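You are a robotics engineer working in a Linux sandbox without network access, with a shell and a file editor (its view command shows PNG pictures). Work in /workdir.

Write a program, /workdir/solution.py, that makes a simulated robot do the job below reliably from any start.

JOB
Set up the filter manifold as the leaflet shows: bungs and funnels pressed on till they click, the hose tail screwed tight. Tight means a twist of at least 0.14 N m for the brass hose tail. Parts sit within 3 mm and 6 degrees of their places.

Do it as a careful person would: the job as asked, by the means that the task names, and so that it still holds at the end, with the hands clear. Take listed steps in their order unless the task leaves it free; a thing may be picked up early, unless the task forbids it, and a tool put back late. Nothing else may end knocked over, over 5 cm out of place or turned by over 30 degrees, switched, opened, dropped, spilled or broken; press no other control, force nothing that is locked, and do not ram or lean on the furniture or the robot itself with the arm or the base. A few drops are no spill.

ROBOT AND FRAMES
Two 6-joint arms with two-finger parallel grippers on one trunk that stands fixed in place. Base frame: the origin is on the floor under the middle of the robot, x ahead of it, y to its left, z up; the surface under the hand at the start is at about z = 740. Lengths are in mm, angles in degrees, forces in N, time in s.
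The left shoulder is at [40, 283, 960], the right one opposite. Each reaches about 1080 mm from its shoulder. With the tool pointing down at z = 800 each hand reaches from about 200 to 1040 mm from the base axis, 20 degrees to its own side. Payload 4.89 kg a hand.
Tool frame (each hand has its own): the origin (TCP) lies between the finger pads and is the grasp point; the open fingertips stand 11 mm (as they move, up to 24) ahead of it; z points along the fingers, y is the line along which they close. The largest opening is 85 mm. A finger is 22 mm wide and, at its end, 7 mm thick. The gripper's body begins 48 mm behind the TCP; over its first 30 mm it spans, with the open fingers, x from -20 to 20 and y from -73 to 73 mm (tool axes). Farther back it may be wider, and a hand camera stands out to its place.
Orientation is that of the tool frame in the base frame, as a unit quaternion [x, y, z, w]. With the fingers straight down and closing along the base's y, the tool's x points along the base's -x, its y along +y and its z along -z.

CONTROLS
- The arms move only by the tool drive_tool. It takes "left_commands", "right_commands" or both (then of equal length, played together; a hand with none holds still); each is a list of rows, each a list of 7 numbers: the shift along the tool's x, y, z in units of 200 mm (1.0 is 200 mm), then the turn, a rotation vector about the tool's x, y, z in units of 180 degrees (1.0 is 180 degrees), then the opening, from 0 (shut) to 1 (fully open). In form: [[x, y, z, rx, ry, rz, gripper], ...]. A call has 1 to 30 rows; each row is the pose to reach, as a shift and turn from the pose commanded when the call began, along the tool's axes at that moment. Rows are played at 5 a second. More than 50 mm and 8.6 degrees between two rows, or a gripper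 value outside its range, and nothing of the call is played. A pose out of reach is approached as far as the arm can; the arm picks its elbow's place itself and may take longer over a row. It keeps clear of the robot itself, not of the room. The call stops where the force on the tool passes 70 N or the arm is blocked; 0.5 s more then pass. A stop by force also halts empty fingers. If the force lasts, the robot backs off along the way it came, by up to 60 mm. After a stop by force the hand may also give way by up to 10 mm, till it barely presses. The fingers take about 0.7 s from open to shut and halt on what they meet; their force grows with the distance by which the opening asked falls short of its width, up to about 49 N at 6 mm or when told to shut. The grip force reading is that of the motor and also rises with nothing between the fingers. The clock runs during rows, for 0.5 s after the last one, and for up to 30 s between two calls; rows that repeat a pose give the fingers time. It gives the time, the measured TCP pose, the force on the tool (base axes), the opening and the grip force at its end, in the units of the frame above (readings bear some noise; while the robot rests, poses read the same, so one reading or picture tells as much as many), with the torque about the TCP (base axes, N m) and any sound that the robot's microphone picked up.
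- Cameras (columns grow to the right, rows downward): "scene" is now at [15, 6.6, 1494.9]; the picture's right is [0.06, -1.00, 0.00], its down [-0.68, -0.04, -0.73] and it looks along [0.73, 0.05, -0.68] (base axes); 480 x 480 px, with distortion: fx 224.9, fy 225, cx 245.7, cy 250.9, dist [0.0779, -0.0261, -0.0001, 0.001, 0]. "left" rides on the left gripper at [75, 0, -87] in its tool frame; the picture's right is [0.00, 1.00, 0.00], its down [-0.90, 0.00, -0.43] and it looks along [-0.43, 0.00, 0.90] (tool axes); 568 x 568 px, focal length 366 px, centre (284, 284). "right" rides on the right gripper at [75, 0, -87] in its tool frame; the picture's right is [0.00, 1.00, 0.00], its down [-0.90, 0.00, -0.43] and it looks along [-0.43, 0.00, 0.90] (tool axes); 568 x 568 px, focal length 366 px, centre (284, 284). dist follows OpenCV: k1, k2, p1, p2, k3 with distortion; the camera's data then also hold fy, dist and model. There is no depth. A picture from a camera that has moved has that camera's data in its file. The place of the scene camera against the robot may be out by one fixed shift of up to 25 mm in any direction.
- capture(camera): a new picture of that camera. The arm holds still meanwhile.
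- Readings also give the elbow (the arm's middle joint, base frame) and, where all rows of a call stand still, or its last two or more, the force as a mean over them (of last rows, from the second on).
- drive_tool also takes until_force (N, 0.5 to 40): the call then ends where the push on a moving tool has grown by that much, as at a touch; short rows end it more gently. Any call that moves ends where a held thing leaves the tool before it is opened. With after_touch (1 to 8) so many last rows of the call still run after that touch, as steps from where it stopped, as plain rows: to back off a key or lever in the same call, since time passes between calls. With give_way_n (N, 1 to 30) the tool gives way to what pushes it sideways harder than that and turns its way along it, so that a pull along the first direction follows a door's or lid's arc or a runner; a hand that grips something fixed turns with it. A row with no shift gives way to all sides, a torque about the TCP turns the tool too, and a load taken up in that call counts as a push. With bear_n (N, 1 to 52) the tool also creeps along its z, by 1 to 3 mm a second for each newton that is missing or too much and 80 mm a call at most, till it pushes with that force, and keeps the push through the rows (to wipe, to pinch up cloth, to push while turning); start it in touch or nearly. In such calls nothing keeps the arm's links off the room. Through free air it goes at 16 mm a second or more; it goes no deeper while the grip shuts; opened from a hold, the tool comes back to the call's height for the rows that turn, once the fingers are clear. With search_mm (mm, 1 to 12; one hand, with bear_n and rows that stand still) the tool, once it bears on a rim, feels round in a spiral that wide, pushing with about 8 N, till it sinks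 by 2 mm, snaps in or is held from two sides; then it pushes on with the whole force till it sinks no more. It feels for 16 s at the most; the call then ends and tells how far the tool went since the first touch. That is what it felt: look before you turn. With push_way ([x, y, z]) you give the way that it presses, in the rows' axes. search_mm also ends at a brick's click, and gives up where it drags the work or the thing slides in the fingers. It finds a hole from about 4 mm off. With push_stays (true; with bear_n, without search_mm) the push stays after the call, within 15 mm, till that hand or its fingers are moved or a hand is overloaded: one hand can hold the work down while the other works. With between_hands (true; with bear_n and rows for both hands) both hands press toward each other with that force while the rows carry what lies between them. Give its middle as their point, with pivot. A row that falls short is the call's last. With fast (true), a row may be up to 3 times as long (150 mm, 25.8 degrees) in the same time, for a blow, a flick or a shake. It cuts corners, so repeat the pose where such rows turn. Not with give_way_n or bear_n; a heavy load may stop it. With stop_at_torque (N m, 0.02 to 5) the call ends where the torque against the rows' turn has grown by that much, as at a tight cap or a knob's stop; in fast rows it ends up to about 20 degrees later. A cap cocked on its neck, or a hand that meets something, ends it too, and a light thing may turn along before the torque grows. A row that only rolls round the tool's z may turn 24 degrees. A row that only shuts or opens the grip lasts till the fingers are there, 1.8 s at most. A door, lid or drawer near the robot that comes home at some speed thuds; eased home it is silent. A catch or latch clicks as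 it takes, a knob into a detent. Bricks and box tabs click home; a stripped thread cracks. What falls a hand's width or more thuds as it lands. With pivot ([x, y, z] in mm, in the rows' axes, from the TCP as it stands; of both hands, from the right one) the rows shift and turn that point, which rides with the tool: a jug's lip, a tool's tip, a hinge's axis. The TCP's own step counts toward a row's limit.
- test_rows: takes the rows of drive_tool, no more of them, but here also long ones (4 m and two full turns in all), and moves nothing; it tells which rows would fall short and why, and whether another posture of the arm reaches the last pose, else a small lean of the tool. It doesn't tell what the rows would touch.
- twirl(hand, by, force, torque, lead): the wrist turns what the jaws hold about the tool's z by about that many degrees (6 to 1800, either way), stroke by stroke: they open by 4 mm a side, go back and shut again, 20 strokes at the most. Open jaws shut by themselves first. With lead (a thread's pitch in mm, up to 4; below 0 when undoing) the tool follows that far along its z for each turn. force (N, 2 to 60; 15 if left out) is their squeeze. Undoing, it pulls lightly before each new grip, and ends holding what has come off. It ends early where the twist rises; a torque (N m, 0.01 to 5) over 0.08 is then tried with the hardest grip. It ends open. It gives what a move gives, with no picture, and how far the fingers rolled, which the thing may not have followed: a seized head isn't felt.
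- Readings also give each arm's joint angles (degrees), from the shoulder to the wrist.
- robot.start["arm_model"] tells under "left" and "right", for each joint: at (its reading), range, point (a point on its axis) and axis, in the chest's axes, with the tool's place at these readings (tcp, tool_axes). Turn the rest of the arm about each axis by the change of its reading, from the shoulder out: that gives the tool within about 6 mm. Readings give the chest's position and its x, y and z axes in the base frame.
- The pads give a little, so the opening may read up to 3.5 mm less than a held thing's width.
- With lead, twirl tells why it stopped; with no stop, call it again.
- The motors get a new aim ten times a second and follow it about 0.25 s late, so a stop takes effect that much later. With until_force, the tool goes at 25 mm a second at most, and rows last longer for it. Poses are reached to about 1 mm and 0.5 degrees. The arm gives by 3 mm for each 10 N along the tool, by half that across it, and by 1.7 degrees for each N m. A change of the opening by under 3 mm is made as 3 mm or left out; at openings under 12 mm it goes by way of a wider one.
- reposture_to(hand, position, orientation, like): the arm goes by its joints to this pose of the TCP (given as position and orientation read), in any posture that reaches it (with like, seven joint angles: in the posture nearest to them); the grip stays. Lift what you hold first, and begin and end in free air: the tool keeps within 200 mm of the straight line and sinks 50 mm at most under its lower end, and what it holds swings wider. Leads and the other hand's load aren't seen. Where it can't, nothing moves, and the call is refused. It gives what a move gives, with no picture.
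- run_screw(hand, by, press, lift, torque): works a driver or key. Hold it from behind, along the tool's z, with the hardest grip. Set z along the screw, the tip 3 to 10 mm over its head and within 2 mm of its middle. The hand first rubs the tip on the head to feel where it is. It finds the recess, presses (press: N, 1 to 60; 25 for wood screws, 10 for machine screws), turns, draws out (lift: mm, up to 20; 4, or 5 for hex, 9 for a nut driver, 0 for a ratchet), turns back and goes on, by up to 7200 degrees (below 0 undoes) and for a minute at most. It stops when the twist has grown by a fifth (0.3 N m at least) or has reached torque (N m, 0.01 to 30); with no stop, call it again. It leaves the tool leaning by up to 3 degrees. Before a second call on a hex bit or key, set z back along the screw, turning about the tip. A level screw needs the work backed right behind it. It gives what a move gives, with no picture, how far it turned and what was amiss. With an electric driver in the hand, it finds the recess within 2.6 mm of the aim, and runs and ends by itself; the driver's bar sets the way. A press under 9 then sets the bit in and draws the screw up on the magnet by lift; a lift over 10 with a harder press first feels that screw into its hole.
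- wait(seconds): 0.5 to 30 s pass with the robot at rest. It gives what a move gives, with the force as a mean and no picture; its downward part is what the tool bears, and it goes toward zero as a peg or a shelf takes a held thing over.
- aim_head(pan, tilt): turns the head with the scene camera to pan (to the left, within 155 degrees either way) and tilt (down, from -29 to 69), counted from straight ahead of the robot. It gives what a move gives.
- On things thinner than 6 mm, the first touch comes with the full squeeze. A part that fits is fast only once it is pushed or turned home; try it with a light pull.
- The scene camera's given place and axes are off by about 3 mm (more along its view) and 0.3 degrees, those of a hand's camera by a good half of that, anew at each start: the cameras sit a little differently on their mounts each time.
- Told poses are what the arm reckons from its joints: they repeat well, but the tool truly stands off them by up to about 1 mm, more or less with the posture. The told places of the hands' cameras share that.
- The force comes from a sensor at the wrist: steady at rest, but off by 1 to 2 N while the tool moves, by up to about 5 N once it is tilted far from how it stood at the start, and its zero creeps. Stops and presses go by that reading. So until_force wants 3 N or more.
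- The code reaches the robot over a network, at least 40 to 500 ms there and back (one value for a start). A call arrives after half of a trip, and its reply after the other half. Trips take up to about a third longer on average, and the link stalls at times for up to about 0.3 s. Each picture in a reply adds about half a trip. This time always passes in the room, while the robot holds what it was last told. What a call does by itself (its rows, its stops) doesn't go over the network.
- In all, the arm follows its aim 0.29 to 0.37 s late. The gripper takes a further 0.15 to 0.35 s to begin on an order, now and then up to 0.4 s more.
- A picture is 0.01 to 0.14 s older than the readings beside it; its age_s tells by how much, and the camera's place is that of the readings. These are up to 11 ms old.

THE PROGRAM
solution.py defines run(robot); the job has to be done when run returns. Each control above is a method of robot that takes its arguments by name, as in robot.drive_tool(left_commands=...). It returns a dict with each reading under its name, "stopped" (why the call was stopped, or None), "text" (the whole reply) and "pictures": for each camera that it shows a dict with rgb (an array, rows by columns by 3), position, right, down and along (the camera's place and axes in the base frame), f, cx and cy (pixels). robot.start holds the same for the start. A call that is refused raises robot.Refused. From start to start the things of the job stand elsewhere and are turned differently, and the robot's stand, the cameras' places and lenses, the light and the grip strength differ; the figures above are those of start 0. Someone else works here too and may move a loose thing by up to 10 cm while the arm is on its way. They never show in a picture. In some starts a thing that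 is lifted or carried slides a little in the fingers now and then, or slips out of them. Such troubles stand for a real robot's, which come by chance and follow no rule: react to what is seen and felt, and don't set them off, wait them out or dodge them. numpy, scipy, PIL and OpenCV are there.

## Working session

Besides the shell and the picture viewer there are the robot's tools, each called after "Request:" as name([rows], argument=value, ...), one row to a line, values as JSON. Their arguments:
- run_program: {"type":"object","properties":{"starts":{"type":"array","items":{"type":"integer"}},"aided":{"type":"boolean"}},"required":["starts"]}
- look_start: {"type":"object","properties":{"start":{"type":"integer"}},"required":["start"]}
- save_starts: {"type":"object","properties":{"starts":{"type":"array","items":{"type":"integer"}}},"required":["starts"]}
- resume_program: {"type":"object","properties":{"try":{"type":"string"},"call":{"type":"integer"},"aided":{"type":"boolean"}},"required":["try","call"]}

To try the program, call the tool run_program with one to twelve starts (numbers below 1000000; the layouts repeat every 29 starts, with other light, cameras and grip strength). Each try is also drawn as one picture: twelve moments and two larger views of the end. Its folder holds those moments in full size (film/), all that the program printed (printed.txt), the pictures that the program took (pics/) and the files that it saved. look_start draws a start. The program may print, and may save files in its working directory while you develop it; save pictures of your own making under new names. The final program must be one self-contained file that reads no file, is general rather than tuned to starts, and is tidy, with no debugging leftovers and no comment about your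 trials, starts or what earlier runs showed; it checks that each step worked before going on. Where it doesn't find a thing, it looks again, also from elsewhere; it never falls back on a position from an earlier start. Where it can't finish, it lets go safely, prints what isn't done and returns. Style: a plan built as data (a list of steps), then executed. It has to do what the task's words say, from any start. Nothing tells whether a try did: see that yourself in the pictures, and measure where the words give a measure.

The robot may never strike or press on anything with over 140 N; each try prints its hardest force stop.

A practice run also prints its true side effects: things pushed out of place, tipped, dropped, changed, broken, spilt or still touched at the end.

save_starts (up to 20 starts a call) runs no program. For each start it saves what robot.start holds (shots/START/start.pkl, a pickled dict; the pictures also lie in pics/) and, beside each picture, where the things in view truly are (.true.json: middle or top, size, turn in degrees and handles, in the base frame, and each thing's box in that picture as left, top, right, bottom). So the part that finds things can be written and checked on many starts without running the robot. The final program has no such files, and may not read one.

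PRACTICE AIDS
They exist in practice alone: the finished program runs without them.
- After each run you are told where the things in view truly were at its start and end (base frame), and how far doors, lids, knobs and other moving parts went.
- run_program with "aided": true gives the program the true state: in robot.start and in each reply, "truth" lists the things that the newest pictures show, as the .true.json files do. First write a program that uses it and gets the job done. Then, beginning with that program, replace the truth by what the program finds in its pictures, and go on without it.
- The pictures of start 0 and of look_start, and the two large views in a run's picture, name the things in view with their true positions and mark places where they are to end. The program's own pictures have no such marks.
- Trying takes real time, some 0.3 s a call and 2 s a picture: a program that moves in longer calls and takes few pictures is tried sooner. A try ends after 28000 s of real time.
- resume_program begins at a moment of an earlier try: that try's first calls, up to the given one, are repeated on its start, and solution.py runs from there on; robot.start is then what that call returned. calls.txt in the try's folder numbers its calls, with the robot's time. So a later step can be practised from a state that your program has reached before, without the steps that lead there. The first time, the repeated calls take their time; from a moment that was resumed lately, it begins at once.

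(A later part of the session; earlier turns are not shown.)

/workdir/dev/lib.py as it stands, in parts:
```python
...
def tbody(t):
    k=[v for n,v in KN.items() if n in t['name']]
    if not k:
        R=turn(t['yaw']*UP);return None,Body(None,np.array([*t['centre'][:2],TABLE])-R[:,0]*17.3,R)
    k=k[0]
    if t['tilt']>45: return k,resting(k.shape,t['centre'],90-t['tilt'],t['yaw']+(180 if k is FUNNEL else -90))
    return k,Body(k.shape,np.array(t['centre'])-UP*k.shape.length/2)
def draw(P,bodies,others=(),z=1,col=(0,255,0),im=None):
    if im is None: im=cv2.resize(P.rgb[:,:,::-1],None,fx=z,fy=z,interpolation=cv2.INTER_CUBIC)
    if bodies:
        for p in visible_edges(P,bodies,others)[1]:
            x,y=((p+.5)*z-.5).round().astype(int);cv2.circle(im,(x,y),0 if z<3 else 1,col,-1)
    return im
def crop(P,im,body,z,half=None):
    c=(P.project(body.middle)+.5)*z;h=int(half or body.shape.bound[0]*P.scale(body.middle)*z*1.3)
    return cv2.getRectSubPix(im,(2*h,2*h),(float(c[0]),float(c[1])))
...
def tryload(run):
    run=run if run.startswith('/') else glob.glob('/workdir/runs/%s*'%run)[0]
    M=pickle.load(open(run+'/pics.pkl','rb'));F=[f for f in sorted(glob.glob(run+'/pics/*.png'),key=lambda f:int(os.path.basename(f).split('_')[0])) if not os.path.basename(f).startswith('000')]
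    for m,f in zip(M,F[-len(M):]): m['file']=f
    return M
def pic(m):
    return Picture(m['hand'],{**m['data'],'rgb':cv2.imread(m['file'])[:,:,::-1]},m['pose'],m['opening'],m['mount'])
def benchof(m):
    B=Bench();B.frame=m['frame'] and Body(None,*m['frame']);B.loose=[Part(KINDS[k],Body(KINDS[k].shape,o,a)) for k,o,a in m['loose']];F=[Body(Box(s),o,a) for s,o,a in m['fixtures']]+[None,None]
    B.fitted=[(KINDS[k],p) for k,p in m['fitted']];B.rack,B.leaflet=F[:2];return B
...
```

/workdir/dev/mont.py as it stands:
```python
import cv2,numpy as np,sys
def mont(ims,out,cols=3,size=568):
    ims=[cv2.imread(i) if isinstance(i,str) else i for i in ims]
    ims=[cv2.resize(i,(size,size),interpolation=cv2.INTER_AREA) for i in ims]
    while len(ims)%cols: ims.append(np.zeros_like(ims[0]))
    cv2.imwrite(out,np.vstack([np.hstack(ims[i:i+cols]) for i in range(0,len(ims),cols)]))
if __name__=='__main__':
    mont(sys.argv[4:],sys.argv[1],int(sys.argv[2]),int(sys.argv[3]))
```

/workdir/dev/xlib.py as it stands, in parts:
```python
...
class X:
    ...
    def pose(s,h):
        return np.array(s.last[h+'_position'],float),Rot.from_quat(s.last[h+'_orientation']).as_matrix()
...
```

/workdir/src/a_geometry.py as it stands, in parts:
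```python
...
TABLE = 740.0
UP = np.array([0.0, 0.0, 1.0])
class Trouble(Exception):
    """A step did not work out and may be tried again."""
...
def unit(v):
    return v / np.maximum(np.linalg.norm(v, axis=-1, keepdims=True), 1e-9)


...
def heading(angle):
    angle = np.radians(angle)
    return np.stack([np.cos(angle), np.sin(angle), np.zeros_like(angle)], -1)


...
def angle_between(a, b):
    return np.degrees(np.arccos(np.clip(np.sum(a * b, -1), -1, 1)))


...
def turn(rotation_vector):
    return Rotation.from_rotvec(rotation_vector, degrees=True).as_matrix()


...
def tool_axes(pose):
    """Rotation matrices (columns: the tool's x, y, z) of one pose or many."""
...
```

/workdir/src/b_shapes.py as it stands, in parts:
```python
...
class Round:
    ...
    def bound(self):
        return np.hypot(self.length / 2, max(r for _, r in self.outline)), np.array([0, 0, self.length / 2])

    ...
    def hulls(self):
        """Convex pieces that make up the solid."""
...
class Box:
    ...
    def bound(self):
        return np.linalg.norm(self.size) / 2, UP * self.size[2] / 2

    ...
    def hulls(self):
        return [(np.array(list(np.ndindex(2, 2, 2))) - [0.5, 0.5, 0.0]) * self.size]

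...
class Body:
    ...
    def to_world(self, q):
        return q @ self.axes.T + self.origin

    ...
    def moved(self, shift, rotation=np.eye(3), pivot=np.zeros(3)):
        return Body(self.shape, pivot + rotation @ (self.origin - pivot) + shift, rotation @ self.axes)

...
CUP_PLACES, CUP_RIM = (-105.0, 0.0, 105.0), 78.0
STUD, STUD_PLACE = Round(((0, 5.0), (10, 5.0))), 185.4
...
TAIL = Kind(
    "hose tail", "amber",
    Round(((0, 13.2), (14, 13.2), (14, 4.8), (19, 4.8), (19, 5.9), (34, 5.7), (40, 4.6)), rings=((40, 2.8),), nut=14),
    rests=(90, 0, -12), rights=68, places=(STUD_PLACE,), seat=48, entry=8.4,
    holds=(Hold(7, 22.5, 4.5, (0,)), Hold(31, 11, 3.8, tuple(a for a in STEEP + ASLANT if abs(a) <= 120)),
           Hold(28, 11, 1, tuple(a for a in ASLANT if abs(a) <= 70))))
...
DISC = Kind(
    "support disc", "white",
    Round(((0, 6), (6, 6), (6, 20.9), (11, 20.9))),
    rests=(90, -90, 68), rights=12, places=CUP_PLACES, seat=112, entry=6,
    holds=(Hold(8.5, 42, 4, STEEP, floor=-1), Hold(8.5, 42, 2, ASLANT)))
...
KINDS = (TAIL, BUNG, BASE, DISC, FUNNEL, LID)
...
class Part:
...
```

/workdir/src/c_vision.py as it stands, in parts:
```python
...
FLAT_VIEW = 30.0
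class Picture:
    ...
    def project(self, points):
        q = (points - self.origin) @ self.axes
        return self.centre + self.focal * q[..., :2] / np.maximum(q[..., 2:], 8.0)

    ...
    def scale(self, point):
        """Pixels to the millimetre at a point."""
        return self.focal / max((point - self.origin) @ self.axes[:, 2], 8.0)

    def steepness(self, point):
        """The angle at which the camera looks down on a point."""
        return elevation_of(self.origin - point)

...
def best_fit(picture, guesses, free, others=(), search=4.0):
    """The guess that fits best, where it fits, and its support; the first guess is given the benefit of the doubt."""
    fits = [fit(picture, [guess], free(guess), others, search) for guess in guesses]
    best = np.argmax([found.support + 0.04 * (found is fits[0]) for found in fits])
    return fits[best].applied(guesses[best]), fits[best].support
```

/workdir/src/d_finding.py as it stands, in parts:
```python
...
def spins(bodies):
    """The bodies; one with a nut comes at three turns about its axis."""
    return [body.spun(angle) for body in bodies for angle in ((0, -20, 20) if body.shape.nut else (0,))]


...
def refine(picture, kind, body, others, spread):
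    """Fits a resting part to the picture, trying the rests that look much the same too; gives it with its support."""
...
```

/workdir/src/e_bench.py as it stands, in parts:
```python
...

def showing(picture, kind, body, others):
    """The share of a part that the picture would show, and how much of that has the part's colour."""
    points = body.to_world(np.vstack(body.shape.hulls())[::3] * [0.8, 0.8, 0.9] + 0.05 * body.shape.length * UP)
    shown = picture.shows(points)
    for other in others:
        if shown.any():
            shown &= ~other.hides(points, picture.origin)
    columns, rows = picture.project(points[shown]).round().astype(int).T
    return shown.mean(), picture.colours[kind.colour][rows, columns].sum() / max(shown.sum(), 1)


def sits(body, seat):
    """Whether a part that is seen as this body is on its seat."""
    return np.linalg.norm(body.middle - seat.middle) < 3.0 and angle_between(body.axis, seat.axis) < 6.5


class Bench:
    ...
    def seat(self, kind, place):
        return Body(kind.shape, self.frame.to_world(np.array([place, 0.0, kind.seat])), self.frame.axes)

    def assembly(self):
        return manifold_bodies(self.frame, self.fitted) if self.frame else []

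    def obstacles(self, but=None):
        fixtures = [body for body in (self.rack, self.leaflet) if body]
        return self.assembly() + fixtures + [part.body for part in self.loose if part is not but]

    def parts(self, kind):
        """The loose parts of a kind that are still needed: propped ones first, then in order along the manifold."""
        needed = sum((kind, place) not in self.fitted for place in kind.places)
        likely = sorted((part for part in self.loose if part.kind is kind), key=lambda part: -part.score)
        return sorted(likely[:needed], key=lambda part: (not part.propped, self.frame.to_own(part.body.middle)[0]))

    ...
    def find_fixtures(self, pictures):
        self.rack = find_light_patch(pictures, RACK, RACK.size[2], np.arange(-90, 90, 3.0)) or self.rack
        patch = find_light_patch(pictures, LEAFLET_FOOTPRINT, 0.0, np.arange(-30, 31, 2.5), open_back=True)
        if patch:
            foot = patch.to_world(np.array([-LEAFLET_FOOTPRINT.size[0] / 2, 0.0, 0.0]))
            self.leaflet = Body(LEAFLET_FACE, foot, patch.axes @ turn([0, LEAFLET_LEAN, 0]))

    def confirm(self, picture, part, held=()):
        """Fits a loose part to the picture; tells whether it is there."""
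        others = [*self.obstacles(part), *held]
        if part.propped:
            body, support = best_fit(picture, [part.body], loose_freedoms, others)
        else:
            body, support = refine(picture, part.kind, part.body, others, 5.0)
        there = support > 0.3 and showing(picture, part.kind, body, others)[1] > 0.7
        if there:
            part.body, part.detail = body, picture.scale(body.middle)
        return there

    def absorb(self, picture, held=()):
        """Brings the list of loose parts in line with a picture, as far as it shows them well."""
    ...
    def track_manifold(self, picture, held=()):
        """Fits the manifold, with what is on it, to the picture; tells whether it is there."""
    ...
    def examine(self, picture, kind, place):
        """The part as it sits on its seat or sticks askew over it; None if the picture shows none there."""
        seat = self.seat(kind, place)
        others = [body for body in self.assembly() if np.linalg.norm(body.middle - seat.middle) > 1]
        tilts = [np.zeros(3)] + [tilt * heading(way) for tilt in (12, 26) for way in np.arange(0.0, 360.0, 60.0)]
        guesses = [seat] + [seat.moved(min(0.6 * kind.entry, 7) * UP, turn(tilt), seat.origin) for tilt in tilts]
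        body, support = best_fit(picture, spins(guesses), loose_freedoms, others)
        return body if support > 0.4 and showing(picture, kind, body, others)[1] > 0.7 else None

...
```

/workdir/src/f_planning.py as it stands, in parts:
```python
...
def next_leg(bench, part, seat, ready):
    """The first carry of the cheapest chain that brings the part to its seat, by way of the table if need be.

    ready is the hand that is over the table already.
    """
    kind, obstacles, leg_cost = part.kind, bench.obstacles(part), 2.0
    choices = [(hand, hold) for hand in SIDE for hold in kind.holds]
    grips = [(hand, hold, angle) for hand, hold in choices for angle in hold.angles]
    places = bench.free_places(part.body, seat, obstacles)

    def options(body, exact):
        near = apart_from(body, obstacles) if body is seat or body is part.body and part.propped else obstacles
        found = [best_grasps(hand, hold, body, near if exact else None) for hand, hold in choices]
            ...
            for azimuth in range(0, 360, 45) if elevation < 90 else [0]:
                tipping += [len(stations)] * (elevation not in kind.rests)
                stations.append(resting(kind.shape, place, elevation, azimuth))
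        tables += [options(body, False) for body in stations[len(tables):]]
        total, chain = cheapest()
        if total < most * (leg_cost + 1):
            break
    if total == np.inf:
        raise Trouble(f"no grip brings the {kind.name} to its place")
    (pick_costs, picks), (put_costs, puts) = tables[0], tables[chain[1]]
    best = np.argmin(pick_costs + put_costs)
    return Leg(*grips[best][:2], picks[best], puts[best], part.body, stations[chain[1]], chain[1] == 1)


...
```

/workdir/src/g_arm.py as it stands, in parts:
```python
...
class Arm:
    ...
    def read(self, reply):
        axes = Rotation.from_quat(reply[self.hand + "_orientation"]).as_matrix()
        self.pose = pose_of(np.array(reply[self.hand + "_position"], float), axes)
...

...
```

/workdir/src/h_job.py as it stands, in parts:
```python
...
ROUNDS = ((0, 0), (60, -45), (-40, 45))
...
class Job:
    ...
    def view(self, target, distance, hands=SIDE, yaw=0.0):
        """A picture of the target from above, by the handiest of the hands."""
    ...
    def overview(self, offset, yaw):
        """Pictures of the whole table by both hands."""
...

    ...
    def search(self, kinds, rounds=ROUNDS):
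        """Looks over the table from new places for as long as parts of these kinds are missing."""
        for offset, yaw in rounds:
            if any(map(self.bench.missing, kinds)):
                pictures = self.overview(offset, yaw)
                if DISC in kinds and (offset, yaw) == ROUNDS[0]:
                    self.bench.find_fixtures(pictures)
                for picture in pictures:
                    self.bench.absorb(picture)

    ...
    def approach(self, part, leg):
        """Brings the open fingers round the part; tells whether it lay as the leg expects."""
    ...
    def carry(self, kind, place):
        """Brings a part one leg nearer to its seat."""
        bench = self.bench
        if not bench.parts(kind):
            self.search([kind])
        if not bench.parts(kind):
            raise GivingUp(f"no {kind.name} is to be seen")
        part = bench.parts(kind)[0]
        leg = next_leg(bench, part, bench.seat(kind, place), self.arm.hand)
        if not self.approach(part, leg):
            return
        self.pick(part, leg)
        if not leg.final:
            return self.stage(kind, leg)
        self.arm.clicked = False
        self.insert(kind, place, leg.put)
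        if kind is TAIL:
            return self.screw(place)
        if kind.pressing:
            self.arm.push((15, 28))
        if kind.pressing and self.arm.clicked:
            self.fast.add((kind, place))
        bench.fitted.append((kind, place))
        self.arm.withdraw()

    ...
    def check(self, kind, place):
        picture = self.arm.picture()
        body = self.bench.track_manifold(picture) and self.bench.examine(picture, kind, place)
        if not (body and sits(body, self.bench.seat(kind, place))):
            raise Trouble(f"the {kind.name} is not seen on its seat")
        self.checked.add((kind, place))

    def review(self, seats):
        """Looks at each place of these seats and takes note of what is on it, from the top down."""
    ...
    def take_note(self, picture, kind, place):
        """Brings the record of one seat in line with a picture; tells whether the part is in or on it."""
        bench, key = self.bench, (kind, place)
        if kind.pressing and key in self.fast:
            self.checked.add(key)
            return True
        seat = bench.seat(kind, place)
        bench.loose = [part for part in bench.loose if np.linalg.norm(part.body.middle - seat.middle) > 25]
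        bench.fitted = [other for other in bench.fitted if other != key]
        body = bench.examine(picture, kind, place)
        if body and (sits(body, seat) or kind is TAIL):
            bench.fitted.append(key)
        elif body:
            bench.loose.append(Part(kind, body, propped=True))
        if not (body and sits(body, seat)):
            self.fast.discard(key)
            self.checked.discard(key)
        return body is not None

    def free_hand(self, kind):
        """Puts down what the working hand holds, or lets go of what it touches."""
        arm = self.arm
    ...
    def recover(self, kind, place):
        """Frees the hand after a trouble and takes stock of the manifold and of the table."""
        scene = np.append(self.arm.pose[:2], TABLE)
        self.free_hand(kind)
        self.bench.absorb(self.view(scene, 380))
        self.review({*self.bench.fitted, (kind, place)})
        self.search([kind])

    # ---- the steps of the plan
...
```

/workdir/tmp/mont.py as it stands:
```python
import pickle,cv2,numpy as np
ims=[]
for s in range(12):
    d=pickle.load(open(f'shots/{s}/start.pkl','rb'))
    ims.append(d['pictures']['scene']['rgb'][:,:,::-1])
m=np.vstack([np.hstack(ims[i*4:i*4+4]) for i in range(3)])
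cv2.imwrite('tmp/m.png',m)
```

View /workdir/tmp/m.png

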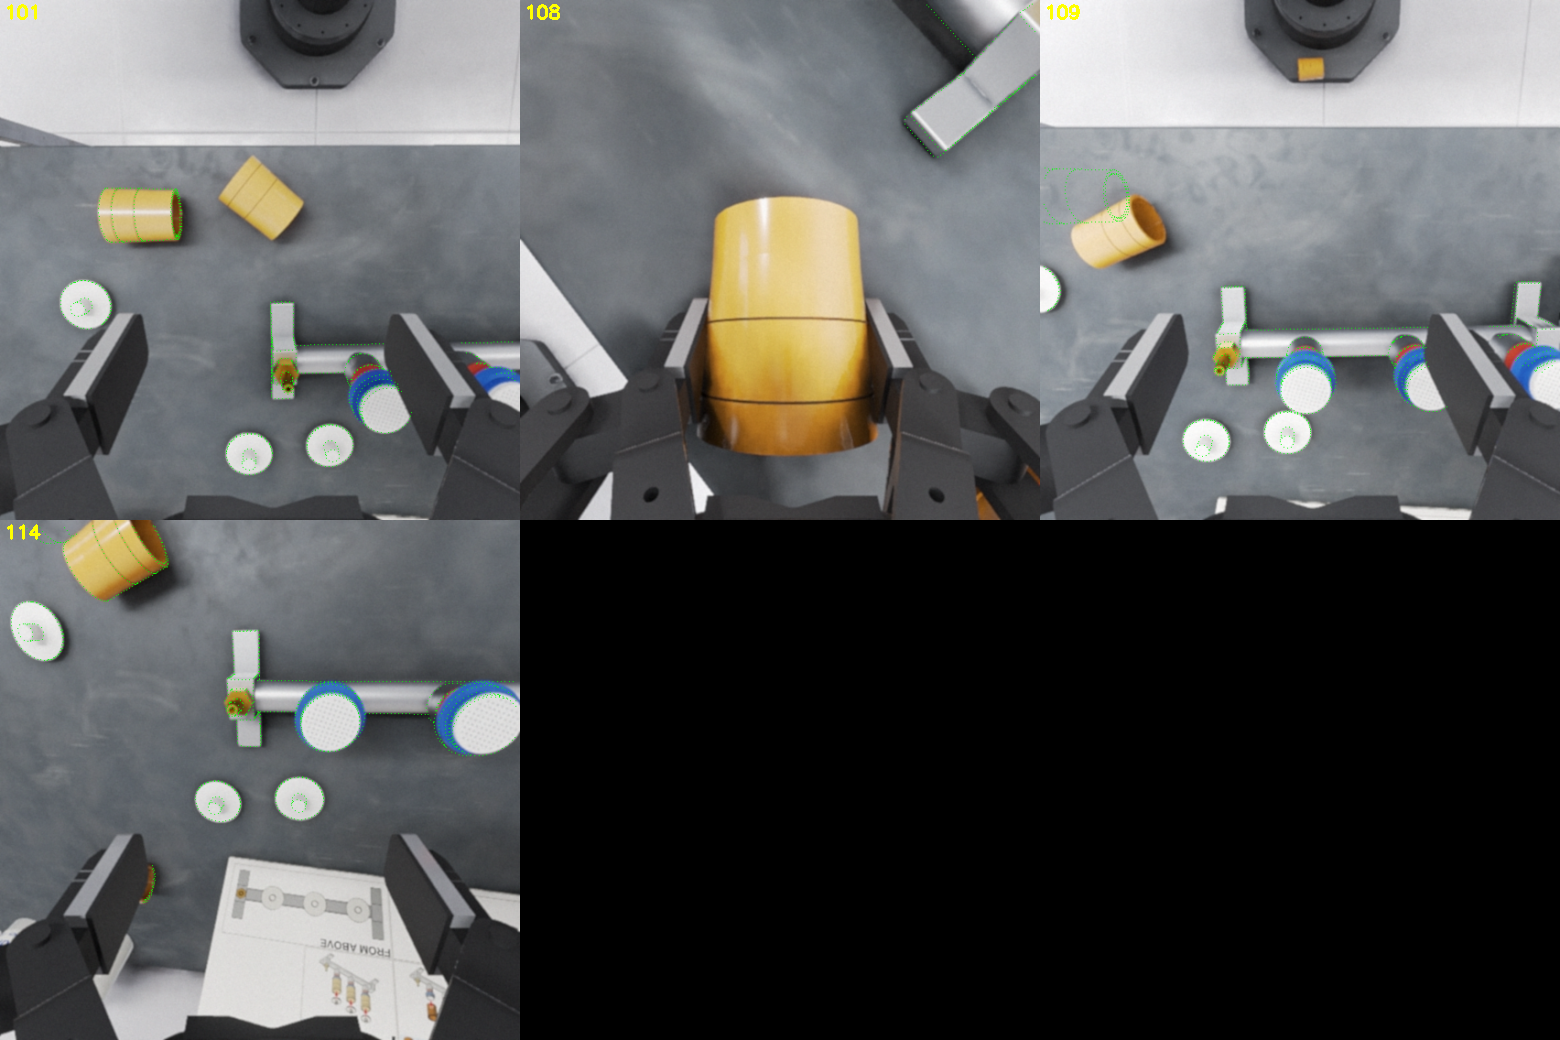

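View /workdir/runs/019_start34/film.png

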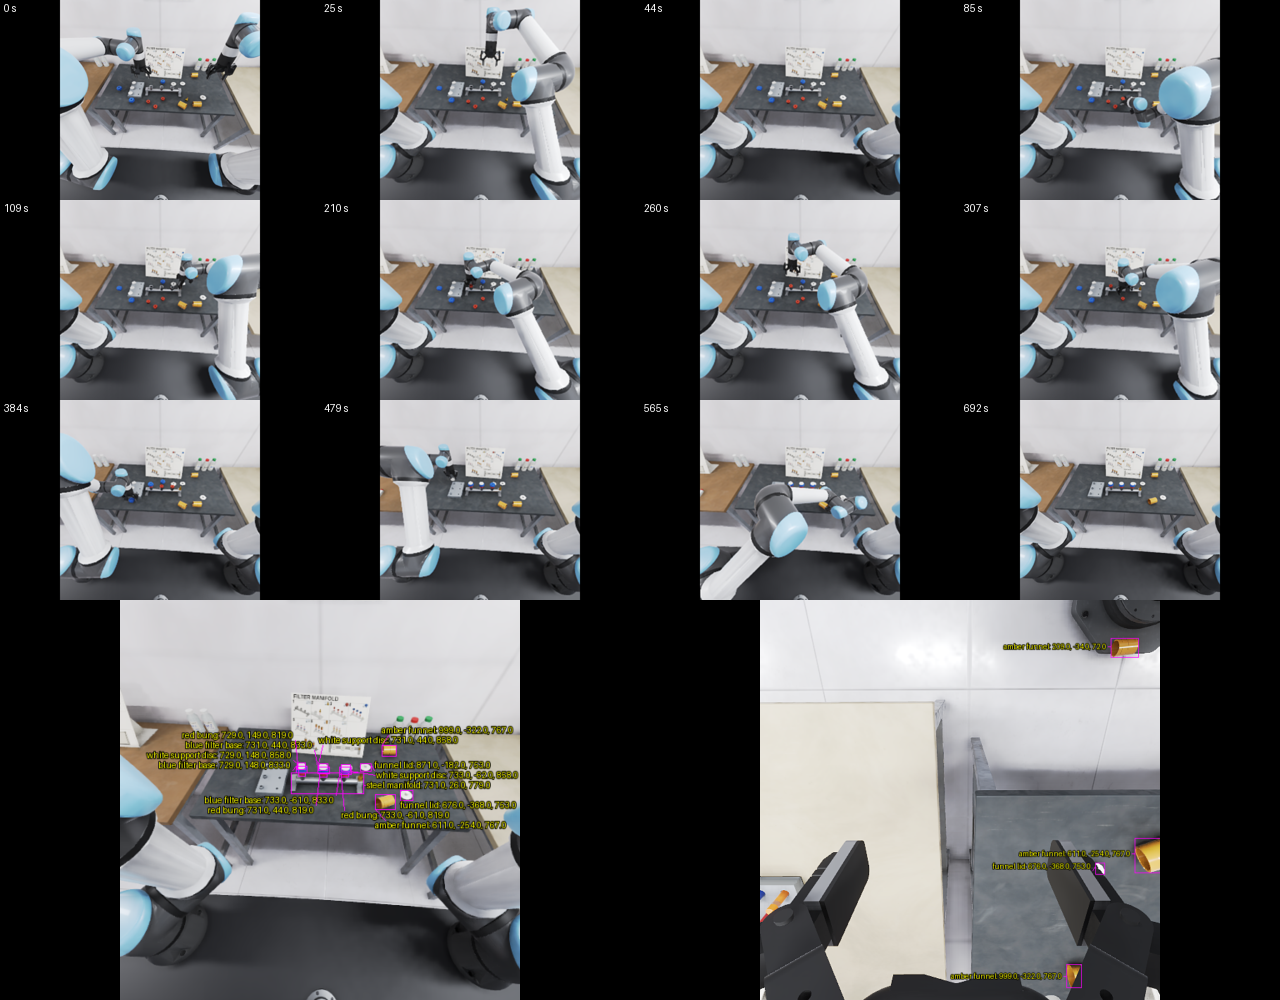

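```bash
cd /workdir/dev && cat > t22.py <<'E'
from lib import *
import lib
rng=np.random.default_rng(0);R=[]
for run in sorted(glob.glob('/workdir/runs/019_start*')):
    M=tryload(run);seen=set()
    for i,m in enumerate(M):
        if not m['who'].startswith(('approach','pick')) or m['load'] or not m['loose']: continue
        key=tuple((m['pose'][:3]/8).round())
        if key in seen: continue
        seen.add(key)
        P=pic(m);B=benchof(m);t=m['pose'][:3]+tool_axes(m['pose'])[:,2]*(15+70*m['who'].startswith('approach'))
        part=min(B.loose,key=lambda p:np.linalg.norm(p.body.middle-t));O=B.obstacles(part)
        for neg in (0,1):
            b=part.body.moved(heading(np.array(rng.uniform(0,360)))*rng.uniform(10,45)*neg)
            b2,s=refine(P,part.kind,b,O,5.0);sh=showing(P,part.kind,b2,O)
            off=np.linalg.norm(b2.middle-part.body.middle)
            R.append((run[-2:],i,m['who'][:4],part.kind.name,neg,round(off,1),round(s,2),round(sh[0],2),round(sh[1],2)))
pickle.dump(R,open('/workdir/tmp/conf.pkl','wb'))
for k in KINDS:
    pos=[r for r in R if r[3]==k.name and not r[4]];neg=[r for r in R if r[3]==k.name and r[4] and r[5]>6]
    print(k.name,len(pos),'lowest sup',[(r[0],r[1],r[6],r[8]) for r in sorted(pos,key=lambda r:r[6])[:6]])
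    print('    lowest col',[(r[0],r[1],r[6],r[8]) for r in sorted(pos,key=lambda r:r[8])[:7]])
    print('    NEG',len(neg),[(r[2],r[5],r[6],r[8]) for r in sorted(neg,key=lambda r:-r[6])[:7]])
E
time python3 t22.py 2>&1 | sed 's/np.float64//g'
```

```text
hose tail 54 lowest sup [('32', 15, 0.09, (0.0)), ('55', 14, 0.51, (1.0)), ('39', 14, 0.53, (1.0)), ('41', 14, 0.53, (1.0)), ('41', 15, 0.53, (1.0)), ('30', 14, 0.55, (1.0))]
    lowest col [('32', 15, 0.09, (0.0)), ('33', 15, 0.62, (0.88)), ('49', 20, 0.62, (0.92)), ('30', 20, 0.68, (0.96)), ('31', 15, 0.55, (0.96)), ('31', 20, 0.55, (0.96)), ('32', 25, 0.67, (0.96))]
    NEG 54 [('pick', (24.9), 0.6, (0.0)), ('pick', (45.9), 0.58, (0.0)), ('pick', (23.8), 0.32, (0.0)), ('appr', (13.4), 0.25, (0.38)), ('appr', (15.2), 0.25, (0.42)), ('pick', (11.2), 0.25, (0.5)), ('pick', (16.2), 0.24, (0.98))]
bung 80 lowest sup [('34', 30, 0.0, (0.0)), ('51', 42, 0.02, (0.0)), ('51', 36, 0.03, (0.0)), ('50', 30, 0.04, (0.0)), ('33', 34, 0.62, (1.0)), ('41', 29, 0.62, (1.0))]
    lowest col [('32', 31, 0.85, (0.0)), ('34', 30, 0.0, (0.0)), ('50', 30, 0.04, (0.0)), ('51', 36, 0.03, (0.0)), ('51', 42, 0.02, (0.0)), ('32', 39, 0.7, (0.94)), ('30', 29, 0.68, (0.95))]
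    NEG 80 [('appr', (6.1), 0.25, (0.98)), ('appr', (11.4), 0.17, (0.81)), ('appr', (12.6), 0.15, (0.55)), ('appr', (43.4), 0.14, (0.0)), ('appr', (13.8), 0.13, (0.48)), ('pick', (22.9), 0.13, (0.77)), ('pick', (12.9), 0.12, (0.59))]
filter base 76 lowest sup [('30', 40, 0.02, (0.0)), ('34', 50, 0.57, (1.0)), ('34', 55, 0.57, (1.0)), ('33', 44, 0.59, (1.0)), ('34', 60, 0.59, (1.0)), ('36', 44, 0.59, (1.0))]
    lowest col [('30', 40, 0.02, (0.0)), ('30', 69, 0.79, (0.9)), ('30', 70, 0.67, (0.95)), ('30', 39, 0.68, (1.0)), ('30', 53, 0.81, (1.0)), ('30', 54, 0.73, (1.0)), ('30', 58, 0.65, (1.0))]
    NEG 76 [('appr', (15.2), 0.44, (1.0)), ('appr', (18.0), 0.2, (0.78)), ('pick', (15.7), 0.15, (0.79)), ('appr', (15.3), 0.13, (0.7)), ('pick', (27.1), 0.12, (0.71)), ('appr', (8.0), 0.12, (0.92)), ('appr', (14.0), 0.12, (0.74))]
support disc 58 lowest sup [('41', 46, 0.0, (0.0)), ('39', 70, 0.36, (1.0)), ('39', 131, 0.39, (1.0)), ('39', 69, 0.45, (1.0)), ('39', 133, 0.57, (1.0)), ('31', 64, 0.61, (1.0))]
    lowest col [('41', 46, 0.0, (0.0)), ('30', 74, 0.71, (1.0)), ('30', 75, 0.73, (1.0)), ('30', 79, 0.73, (1.0)), ('30', 80, 0.78, (1.0)), ('30', 84, 0.72, (1.0)), ('30', 85, 0.78, (1.0))]
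    NEG 58 [('pick', (16.6), 0.35, (0.46)), ('appr', (18.4), 0.27, (0.88)), ('pick', (6.7), 0.25, (0.91)), ('appr', (18.2), 0.24, (0.41)), ('appr', (25.0), 0.2, (0.8)), ('appr', (8.8), 0.19, (0.94)), ('pick', (9.7), 0.19, (0.88))]
funnel 79 lowest sup [('39', 71, 0.0, (0.0)), ('39', 96, 0.0, (0.0)), ('39', 134, 0.0, (0.0)), ('51', 50, 0.0, (0.0)), ('39', 155, 0.18, (0.56)), ('39', 109, 0.2, (0.62))]
    lowest col [('39', 71, 0.0, (0.0)), ('39', 96, 0.0, (0.0)), ('39', 134, 0.0, (0.0)), ('51', 50, 0.0, (0.0)), ('32', 144, 0.38, (0.38)), ('39', 101, 0.52, (0.38)), ('32', 120, 0.37, (0.44))]
    NEG 78 [('pick', (12.5), 0.4, (0.71)), ('pick', (10.8), 0.28, (0.81)), ('appr', (6.6), 0.23, (0.88)), ('pick', (16.2), 0.22, (1.0)), ('pick', (32.3), 0.22, (0.56)), ('appr', (33.5), 0.2, (0.62)), ('pick', (8.8), 0.19, (1.0))]
lid 30 lowest sup [('30', 106, 0.0, (0.0)), ('31', 76, 0.0, (0.0)), ('31', 101, 0.0, (0.0)), ('32', 101, 0.0, (0.0)), ('31', 115, 0.05, (0.0)), ('36', 21, 0.54, (1.0))]
    lowest col [('30', 106, 0.0, (0.0)), ('31', 76, 0.0, (0.0)), ('31', 101, 0.0, (0.0)), ('31', 115, 0.05, (0.0)), ('32', 101, 0.0, (0.0)), ('30', 148, 0.7, (0.59)), ('30', 120, 0.7, (0.6))]
    NEG 30 [('pick', (8.9), 0.16, (0.69)), ('pick', (36.4), 0.12, (0.6)), ('appr', (15.4), 0.1, (0.73)), ('pick', (24.8), 0.09, (0.39)), ('appr', (9.2), 0.09, (0.94)), ('pick', (37.5), 0.08, (0.07)), ('pick', (42.0), 0.08, (0.15))]
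real	1m24.240s
user	1m27.274s
sys	0m0.520s
```

```bash
cd /workdir/dev && cat > t23.py <<'E'
from lib import *
ims=[]
for a in sys.argv[1:]:
    r,i=a.split(':');m=tryload(r)[int(i)];P=pic(m);B=benchof(m)
    t=m['pose'][:3]+tool_axes(m['pose'])[:,2]*(15+70*m['who'].startswith('approach'))
    part=min(B.loose,key=lambda p:np.linalg.norm(p.body.middle-t));O=B.obstacles(part)
    b,s=refine(P,part.kind,part.body,O,5.0);print(a,m['who'],s,b.middle-part.body.middle,P.steepness(b.middle),part.body.middle,part.body.axis,b.axis,[t['centre'] for t in m['truth'] if np.linalg.norm(t['centre']-b.middle)<20])
    im=draw(P,[b],z=3);im=draw(P,[part.body],z=3,col=(255,0,255),im=im)
    im=crop(P,im,b,3,half=b.shape.bound[0]*P.scale(b.middle)*3*1.2)
    im=cv2.resize(im,(500,500),interpolation=cv2.INTER_AREA);cv2.putText(im,a[-10:],(4,18),0,.6,(0,255,255),2);ims.append(im)
mont(ims,'/workdir/tmp/m.png',min(3,len(ims)),500)
E
python3 t23.py 019_start39:109 019_start39:155 019_start32:144 019_start39:70 019_start39:69 019_start32:31
```

```text
019_start39:109 pick<carry 0.2014746107014003 [0.55 3.36 0.  ] 7.7516900486856315 [ 693.52 -197.81  766.9 ] [-0.98  0.18  0.03] [-0.98  0.18  0.03] [[693.0, -197.0, 767.0]]
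019_start39:155 pick<carry 0.18196447033371635 [0.51 3.13 0.  ] 7.991734699397071 [ 693.83 -197.93  766.9 ] [-0.98  0.18  0.03] [-0.98  0.17  0.03] [[693.0, -197.0, 767.0]]
019_start32:144 pick<carry 0.3772749332128144 [-0.  -1.5  0. ] 8.680900333698219 [722.76 142.5  766.9 ] [-1.   -0.01  0.03] [-1.    0.04  0.03] [[725.0, 142.0, 767.0]]
019_start39:70 pick<carry 0.3577771716373252 [ 0.15 -0.53  0.  ] 43.975718018821176 [887.9  102.37 857.8 ] [-0.12 -0.01  0.99] [-0.12 -0.01  0.99] [[888.0, 103.0, 858.0]]
019_start39:69 approach<carry 0.449596805875121 [-0.72 -0.52  0.  ] 54.879030084360494 [888.56 102.53 858.72] [-0.14  0.08  0.99] [-0.15  0.07  0.99] [[888.0, 103.0, 858.0]]
019_start32:31 pick<carry 0.8505498916730428 [ 0.68 -0.78  0.  ] 40.97992162920489 [744.21 238.64 753.  ] [0. 0. 1.] [0. 0. 1.] [[747.0, 239.0, 753.0]]
```

View /workdir/tmp/m.png

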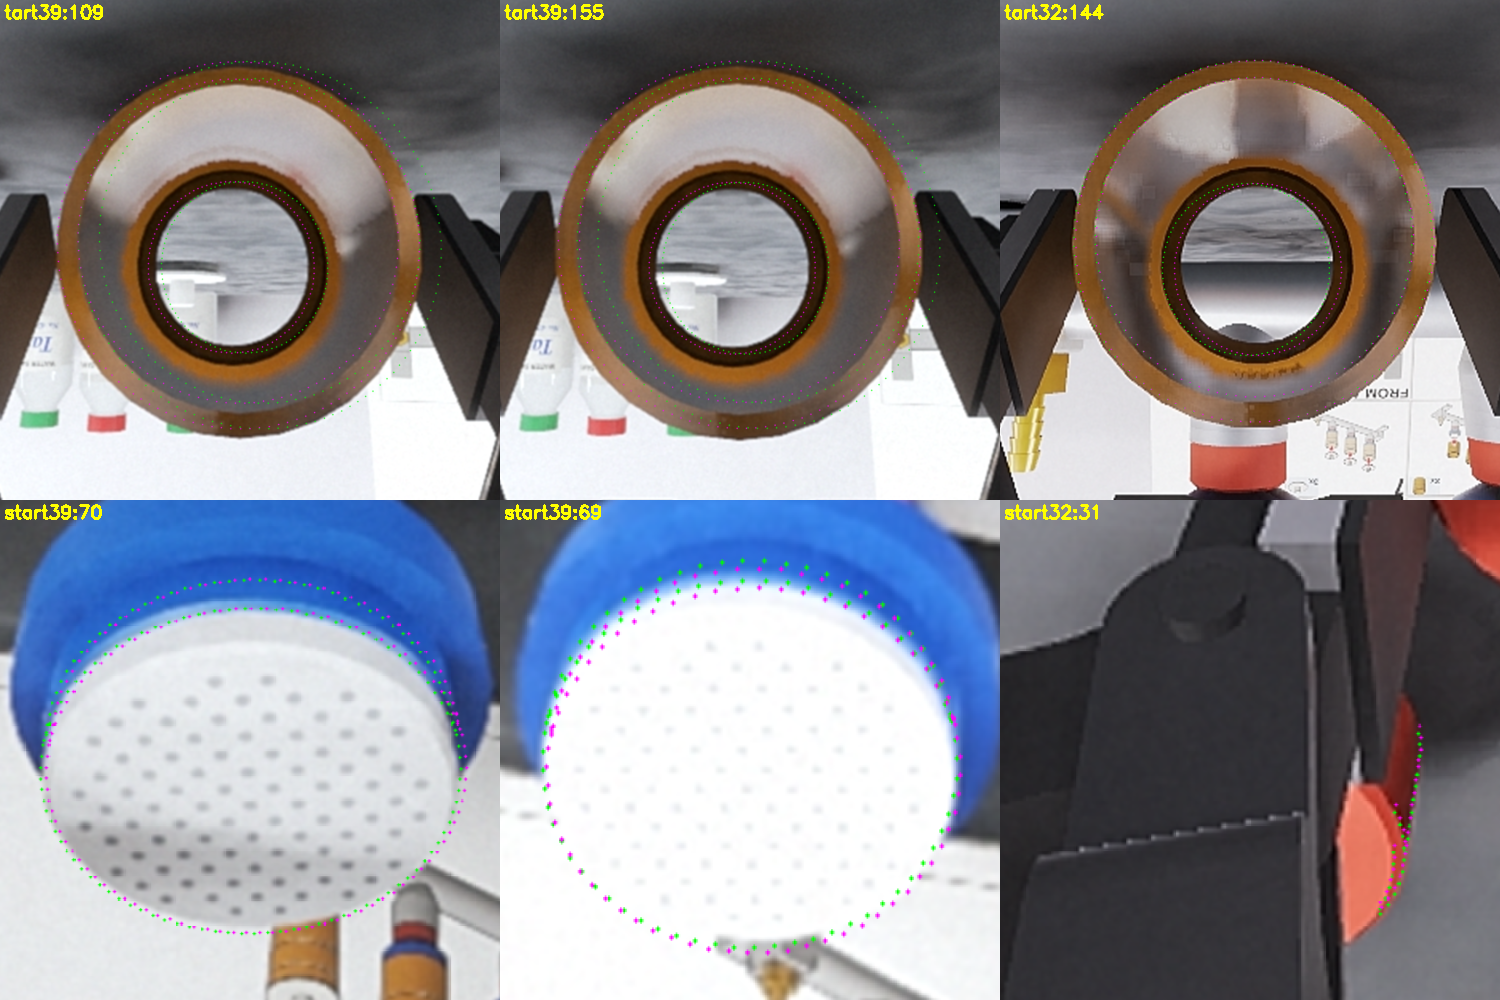

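```bash
cd /workdir && python3 - <<'E'
import glob,re,numpy as np,collections
np.set_printoptions(suppress=True,linewidth=200,precision=2)
D=collections.defaultdict(list)
for run in sorted(glob.glob('runs/019_start*')):
    who=''
    for l in open(run+'/log.txt'):
        if 'PICTURE' in l: who=l.split()[5][:5];idx=l.split()[4]
        m=re.search(r'seated (\w+) sup ([\d.]+) n 0 ch \[(.*?)\] (.*) (True|False)',l)
        if m:
            v=[float(x) for x in m[3].split()];D[m[4],who].append((float(m[2]),np.hypot(v[0],v[1]),v[2],v[5],m[5]=='True',run[-2:],idx))
for k,L in sorted(D.items()):
    A=np.array([x[:4] for x in L if x[4] and x[0]>.45])
    if len(A): print(k,len(A),'sup min %.2f lat max %.1f z %.1f..%.1f tilt max %.1f'%(A[:,0].min(),A[:,1].max(),A[:,2].min(),A[:,2].max(),A[:,3].max()),'| others',len(L)-len(A),sorted([(x[0],x[4],x[5],x[6]) for x in L if not(x[4] and x[0]>.45)])[-4:])
E
```

```text
('bung', 'check') 36 sup min 0.54 lat max 1.2 z 0.2..2.6 tilt max 2.4 | others 0 []
('filter base', 'check') 36 sup min 0.56 lat max 0.9 z 0.7..1.8 tilt max 0.9 | others 0 []
('filter base', 'view<') 91 sup min 0.55 lat max 0.6 z -0.4..1.6 tilt max 1.4 | others 2 [(0.12, False, '30', '48'), (0.13, False, '30', '42')]
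('funnel', 'check') 13 sup min 0.66 lat max 0.8 z 0.4..1.4 tilt max 0.5 | others 0 []
('hose tail', 'check') 12 sup min 0.64 lat max 0.4 z -1.5..-0.1 tilt max 0.3 | others 0 []
('hose tail', 'view<') 107 sup min 0.50 lat max 0.4 z -1.6..0.3 tilt max 2.5 | others 2 [(0.31, False, '50', '23'), (0.35, False, '32', '17')]
('lid', 'check') 9 sup min 0.73 lat max 1.1 z 0.2..0.7 tilt max 0.9 | others 0 []
('lid', 'view<') 13 sup min 0.78 lat max 1.3 z -0.3..1.4 tilt max 0.8 | others 10 [(0.69, False, '30', '143'), (0.69, False, '30', '157'), (0.69, False, '30', '164'), (0.71, False, '30', '122')]
('support disc', 'check') 32 sup min 0.63 lat max 1.3 z -0.9..2.4 tilt max 12.9 | others 54 [(0.0, False, '55', '76'), (0.0, False, '55', '82'), (0.0, False, '55', '88'), (0.0, False, '55', '94')]
('support disc', 'view<') 131 sup min 0.72 lat max 0.9 z -0.3..1.9 tilt max 9.6 | others 0 []
```

```bash
cd /workdir/dev && cat > t24.py <<'E'
from lib import *
# examine every kind at every place in the check/review pictures; present vs absent
import collections
R=collections.defaultdict(list)
for run in sorted(glob.glob('/workdir/runs/019_start*')):
    M=tryload(run);seen=set()
    for i,m in enumerate(M):
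        if not (m['who'].startswith(('check','view<review')) and m['frame']): continue
        key=(tuple((m['pose'][:3]/15).round()),len(m['fitted']))
        if key in seen: continue
        seen.add(key)
        P=pic(m);B=benchof(m)
        place=min(CUP_PLACES+(STUD_PLACE,),key=lambda p:np.linalg.norm(P.project(B.frame.to_world(np.array([p,0,100])))-[284,200]))
        if m['who'].startswith('check'): place=B.fitted[-1][1]
        stack=[k for k in KINDS if place in k.places];n=sum((k,place) in B.fitted for k in stack)
        if not B.track_manifold(P): continue
        for j in (n-1,n):
            if 0<=j<len(stack):
                k=stack[j];seat=B.seat(k,place);others=[b for b in B.assembly() if np.linalg.norm(b.middle-seat.middle)>1]
                tilts=[np.zeros(3)]+[t*heading(w) for t in(12,26) for w in np.arange(0.,360,60)]
                g=[seat]+[seat.moved(min(.6*k.entry,7)*UP,turn(t),seat.origin) for t in tilts]
                b,s=best_fit(P,spins(g),loose_freedoms,others)
                R[k.name,j<n].append((round(s,2),round(float(showing(P,k,b,others)[1]),2),run[-2:],i))
pickle.dump(dict(R),open('/workdir/tmp/exam.pkl','wb'))
for k,L in sorted(R.items()):
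    print(k,len(L),'by sup',sorted(L,reverse=not k[1])[:4],'by col',sorted(L,key=lambda r:r[1],reverse=not k[1])[:4])
E
time python3 t24.py
```

```text
('bung', False) 3 by sup [(0.46, 0.0, '34', 33), (0.41, 0.0, '51', 40), (0.41, 0.0, '50', 32)] by col [(0.46, 0.0, '34', 33), (0.41, 0.0, '50', 32), (0.41, 0.0, '51', 40)]
('bung', True) 42 by sup [(0.52, 1.0, '34', 32), (0.54, 1.0, '33', 28), (0.54, 1.0, '55', 33), (0.55, 1.0, '49', 34)] by col [(0.6, 1.0, '30', 28), (0.59, 1.0, '30', 33), (0.62, 1.0, '30', 38), (0.66, 1.0, '30', 42)]
('filter base', False) 42 by sup [(0.18, 0.0, '34', 28), (0.18, 0.0, '30', 28), (0.17, 0.0, '39', 38), (0.17, 0.0, '31', 38)] by col [(0.18, 0.0, '30', 28), (0.08, 0.0, '30', 33), (0.15, 0.0, '30', 38), (0.13, 0.0, '30', 42)]
('filter base', True) 50 by sup [(0.55, 1.0, '36', 67), (0.56, 1.0, '34', 54), (0.58, 1.0, '34', 59), (0.58, 1.0, '34', 64)] by col [(0.67, 1.0, '30', 62), (0.67, 1.0, '30', 67), (0.69, 1.0, '30', 73), (0.63, 1.0, '31', 43)]
('funnel', False) 53 by sup [(0.41, 0.14, '30', 88), (0.39, 0.0, '36', 65), (0.34, 0.0, '51', 85), (0.34, 0.0, '34', 102)] by col [(0.23, 0.17, '39', 78), (0.41, 0.14, '30', 88), (0.14, 0.12, '39', 63), (0.27, 0.09, '32', 68)]
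('funnel', True) 22 by sup [(0.66, 0.88, '39', 119), (0.66, 1.0, '39', 88), (0.66, 1.0, '39', 103), (0.66, 1.0, '39', 104)] by col [(0.87, 0.27, '30', 122), (0.86, 0.38, '32', 107), (0.86, 0.45, '30', 123), (0.79, 0.64, '31', 119)]
('hose tail', False) 2 by sup [(0.35, 0.0, '32', 17), (0.31, 0.0, '50', 23)] by col [(0.35, 0.0, '32', 17), (0.31, 0.0, '50', 23)]
('hose tail', True) 34 by sup [(0.5, 1.0, '34', 84), (0.51, 1.0, '41', 73), (0.53, 1.0, '34', 113), (0.54, 1.0, '34', 34)] by col [(0.68, 0.96, '32', 28), (0.73, 0.96, '39', 23), (0.64, 0.96, '50', 28), (0.71, 0.96, '51', 24)]
('lid', False) 22 by sup [(0.74, 0.08, '30', 123), (0.71, 0.03, '30', 122), (0.7, 0.03, '32', 107), (0.69, 0.14, '30', 124)] by col [(0.69, 0.14, '30', 124), (0.68, 0.11, '31', 119), (0.63, 0.09, '31', 103), (0.74, 0.08, '30', 123)]
('lid', True) 20 by sup [(0.73, 1.0, '41', 129), (0.75, 1.0, '31', 108), (0.75, 1.0, '31', 113), (0.75, 1.0, '41', 119)] by col [(0.77, 1.0, '30', 179), (0.82, 1.0, '30', 184), (0.8, 1.0, '30', 189), (0.85, 1.0, '30', 190)]
('support disc', False) 50 by sup [(0.85, 0.0, '30', 73), (0.82, 0.0, '55', 62), (0.82, 0.0, '55', 61), (0.82, 0.0, '50', 75)] by col [(0.72, 0.0, '30', 62), (0.74, 0.0, '30', 67), (0.85, 0.0, '30', 73), (0.71, 0.0, '31', 43)]
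('support disc', True) 53 by sup [(0.63, 1.0, '39', 73), (0.7, 1.0, '39', 63), (0.72, 1.0, '39', 105), (0.73, 1.0, '39', 78)] by col [(0.79, 1.0, '30', 78), (0.93, 1.0, '30', 83), (0.86, 1.0, '30', 88), (0.75, 1.0, '31', 58)]
real	3m12.522s
user	3m8.924s
sys	0m0.869s
```

```bash
cd /workdir && cp -r src tmp/src_019 && python3 - <<'E'
import re
def sub(f,a,b):
    s=open(f).read();assert s.count(a)==1,(f,a,s.count(a));open(f,'w').write(s.replace(a,b))
f='src/e_bench.py'
sub(f,'''    points = body.to_world(np.vstack(body.shape.hulls())[::3] * [0.8, 0.8, 0.9] + 0.05 * body.shape.length * UP)
''','''    corners = np.vstack(body.shape.hulls())[::3]
    points = body.to_world(corners - 1.5 * unit(corners * [1, 1, 0]) + 0.05 * (body.shape.length - 2 * corners) * UP)
''')
sub(f,'''    return np.linalg.norm(body.middle - seat.middle) < 3.0 and angle_between(body.axis, seat.axis) < 6.5
''','''    x, y, z = body.middle - seat.middle
    askew = 15.0 if body.shape is DISC.shape else 6.5
    return np.hypot(x, y) < 2.8 and abs(z) < 4.0 and angle_between(body.axis, seat.axis) < askew
''')
sub(f,'''        there = support > 0.3 and showing(picture, part.kind, body, others)[1] > 0.7
        if there:
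            part.body, part.detail = body, picture.scale(body.middle)
        return there
''','''        if support > 0.3 and showing(picture, part.kind, body, others)[1] > COLOURED:
            part.body, part.detail = body, picture.scale(body.middle)
            return True
        flat = picture.steepness(part.body.middle) < FLAT_VIEW
        return flat and showing(picture, part.kind, part.body, others)[1] > COLOURED
''')
sub(f,"showing(picture, kind, body, others)[1] > 0.7 else None","showing(picture, kind, body, others)[1] > COLOURED else None")
sub(f,'''def showing(picture''','''COLOURED = 0.35


def showing(picture''')
f='src/h_job.py'
sub(f,'''        picture = self.arm.picture()
        body = self.bench.track_manifold(picture) and self.bench.examine(picture, kind, place)
        if not (body and sits(body, self.bench.seat(kind, place))):
            raise Trouble(f"the {kind.name} is not seen on its seat")
        self.checked.add((kind, place))
''','''        """Makes sure that a part sits, from where the hand stands or else from straight above."""
        picture = self.arm.picture()
        body = self.bench.track_manifold(picture) and self.bench.examine(picture, kind, place)
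        if body and sits(body, self.bench.seat(kind, place)):
            return self.checked.add((kind, place))
        self.review([(kind, place)])
        if (kind, place) not in self.checked:
            raise Trouble(f"the {kind.name} is not seen on its seat")
''')
sub(f,'''        elif body:
            bench.loose.append(Part(kind, body, propped=True))
        if not (body and sits(body, seat)):
            self.fast.discard(key)
            self.checked.discard(key)
        return body is not None
''','''        elif body:
            bench.loose.append(Part(kind, body, detail=picture.scale(body.middle), propped=True))
        if not (body and sits(body, seat)):
            self.fast.discard(key)
            self.checked.discard(key)
        elif key in self.fast or not (kind.pressing or kind is TAIL):
            self.checked.add(key)
        return body is not None
''')
sub(f,'''        """Frees the hand after a trouble and takes stock of the manifold and of the table."""
        scene = np.append(self.arm.pose[:2], TABLE)
        self.free_hand(kind)
        self.bench.absorb(self.view(scene, 380))
        self.review({*self.bench.fitted, (kind, place)})
        self.search([kind])
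''','''        """Frees the hand after a trouble and takes stock anew of the manifold and of the table."""
        bench, scene = self.bench, np.append(self.arm.pose[:2], TABLE)
        self.free_hand(kind)
        pictures = [self.view(scene, 380)]
        self.review({*bench.fitted, (kind, place)})
        pictures += self.overview(*ROUNDS[0])
        bench.find_fixtures(pictures)
        bench.loose = [part for part in bench.loose if part.propped]
        for picture in pictures:
            bench.absorb(picture)
        self.search(KINDS, ROUNDS[1:])
''')
sub(f,'''                pictures = self.overview(offset, yaw)
                if DISC in kinds and (offset, yaw) == ROUNDS[0]:
                    self.bench.find_fixtures(pictures)
                for picture in pictures:
''','''                for picture in self.overview(offset, yaw):
''')
sub(f,'''        part = bench.parts(kind)[0]
        leg = next_leg(bench, part, bench.seat(kind, place), self.arm.hand)
        if not self.approach(part, leg):
''','''        for part in bench.parts(kind):
            leg = next_leg(bench, part, bench.seat(kind, place), self.arm.hand)
            if leg:
                break
        else:
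            raise Trouble(f"no grip brings a {kind.name} to its place")
        if not self.approach(part, leg):
''')
f='src/f_planning.py'
sub(f,'''        raise Trouble(f"no grip brings the {kind.name} to its place")
''','''        return None
''')
sub(f,"    ready is the hand that is over the table already.\n","    ready is the hand that is over the table already. Gives None if there is no such chain.\n")
E
cat dev/t13.py; cat dev/t11.py
```

```text
from lib import *
import multiprocessing as mp
def bench(run):
    cal,o,a=pickle.load(open(run+'/cal.pkl','rb'));L,F=pickle.load(open(run+'/bench.pkl','rb'))
    B=Bench();B.frame=Body(None,o,a);B.loose=[Part(KINDS[k],Body(KINDS[k].shape,o,a),s) for k,o,a,s in L];B.rack,B.leaflet=[Body(Box(s),o,a) for s,o,a in F];B.mark_ground();return B
def one(run):
    B=bench(run);out=[];t=time.time();cur={h:np.array([380,640*SIDE[h],1080,0,0,0.]) for h in SIDE}
    for kind in KINDS:
        for place in kind.places:
            s=kind.name[:2].upper()+':'
            try:
                for n in range(6):
                    part=B.parts(kind)[0];leg=next_leg(B,part,B.seat(kind,place),'right');h=leg.hand
                    s+='%s%d/%d '%(h[0],lean_of(leg.pick),lean_of(leg.put))
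                    route(h,cur[h],backed(leg.pick,70),hand_balls(leg.hold.width+22),B.obstacles())
                    B.loose.remove(part);load=part.body.in_tool(leg.pick);pts=load.to_world(np.vstack(load.shape.hulls())[::3])
                    r=route(h,shifted(leg.pick,45*UP),shifted(leg.put,(kind.entry+18 if leg.final else 45)*UP),np.vstack([hand_balls(leg.hold.width),np.c_[pts,np.ones(len(pts))]]),B.obstacles())
                    cur[h]=backed(leg.put,70)
                    if leg.final: break
                    e=elevation_of(leg.goal.axis);s+='(%.0f) '%e if e<89 else '';B.loose.append(Part(kind,leg.goal if min(abs(e-r) for r in kind.rests)<1 else resting(kind.shape,leg.goal.origin,90,0)))
            except Exception as e: s+='!!'+repr(e)+str(part.body.middle.round());B.loose=[p for p in B.loose if p is not part]
            B.fitted.append((kind,place));out.append(s)
    return run[-8:]+' %.0fs '%(time.time()-t)+''.join(out)
if __name__=='__main__':
  with mp.Pool(2) as P:
    for o in P.imap(one,RUNS): print(o,flush=True)
from lib import *
import multiprocessing as mp
def one(run):
    V,fr=loadcal(run);PP=[v['P'] for v in V if v['tag']=='survey'];t=time.time()
    B=Bench();f2=find_manifold([topic(v['pic'],85,v['read'],v['hand']) for v in V if v['tag']=='survey'][-8:],[]);B.frame=fr;B.find_fixtures(PP)
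    for v in V: B.absorb(v['P'])
    out=[run[-8:]+' man %s'%(f2 and ((f2.origin-fr.origin).round(1),angle_between(f2.axes[0],fr.axes[0]).round(1)),)+' t=%.1f missing %s'%(time.time()-t,[k.name for k in KINDS if B.missing(k)])]
    T=[tbody(t) for t in alltruth(V)];T=[x for x in T if x[0]]
    for p in B.loose:
        c=[(np.linalg.norm(b.middle-p.body.middle),angle_between(b.axis,p.body.axis)) for k,b in T if k is p.kind]
        e=min(c) if c else (999,0)
        if e[0]>3 or e[1]>6 or p.score<.7: out.append('   %s %s sc %.2f det %.2f err %.1f %.0f %s'%(p.kind.name,p.body.middle.round(),p.score,p.detail,*e,'' if p in B.parts(p.kind) else 'extra'))
    pickle.dump(([(KINDS.index(p.kind),p.body.origin,p.body.axes,p.score) for p in B.loose],[(f.shape.size,f.origin,f.axes) for f in (B.rack,B.leaflet)]),open(run+'/bench.pkl','wb'))
    return '\n'.join(out)
with mp.Pool(2) as P:
    for o in P.imap(one,RUNS): print(o,flush=True)
```

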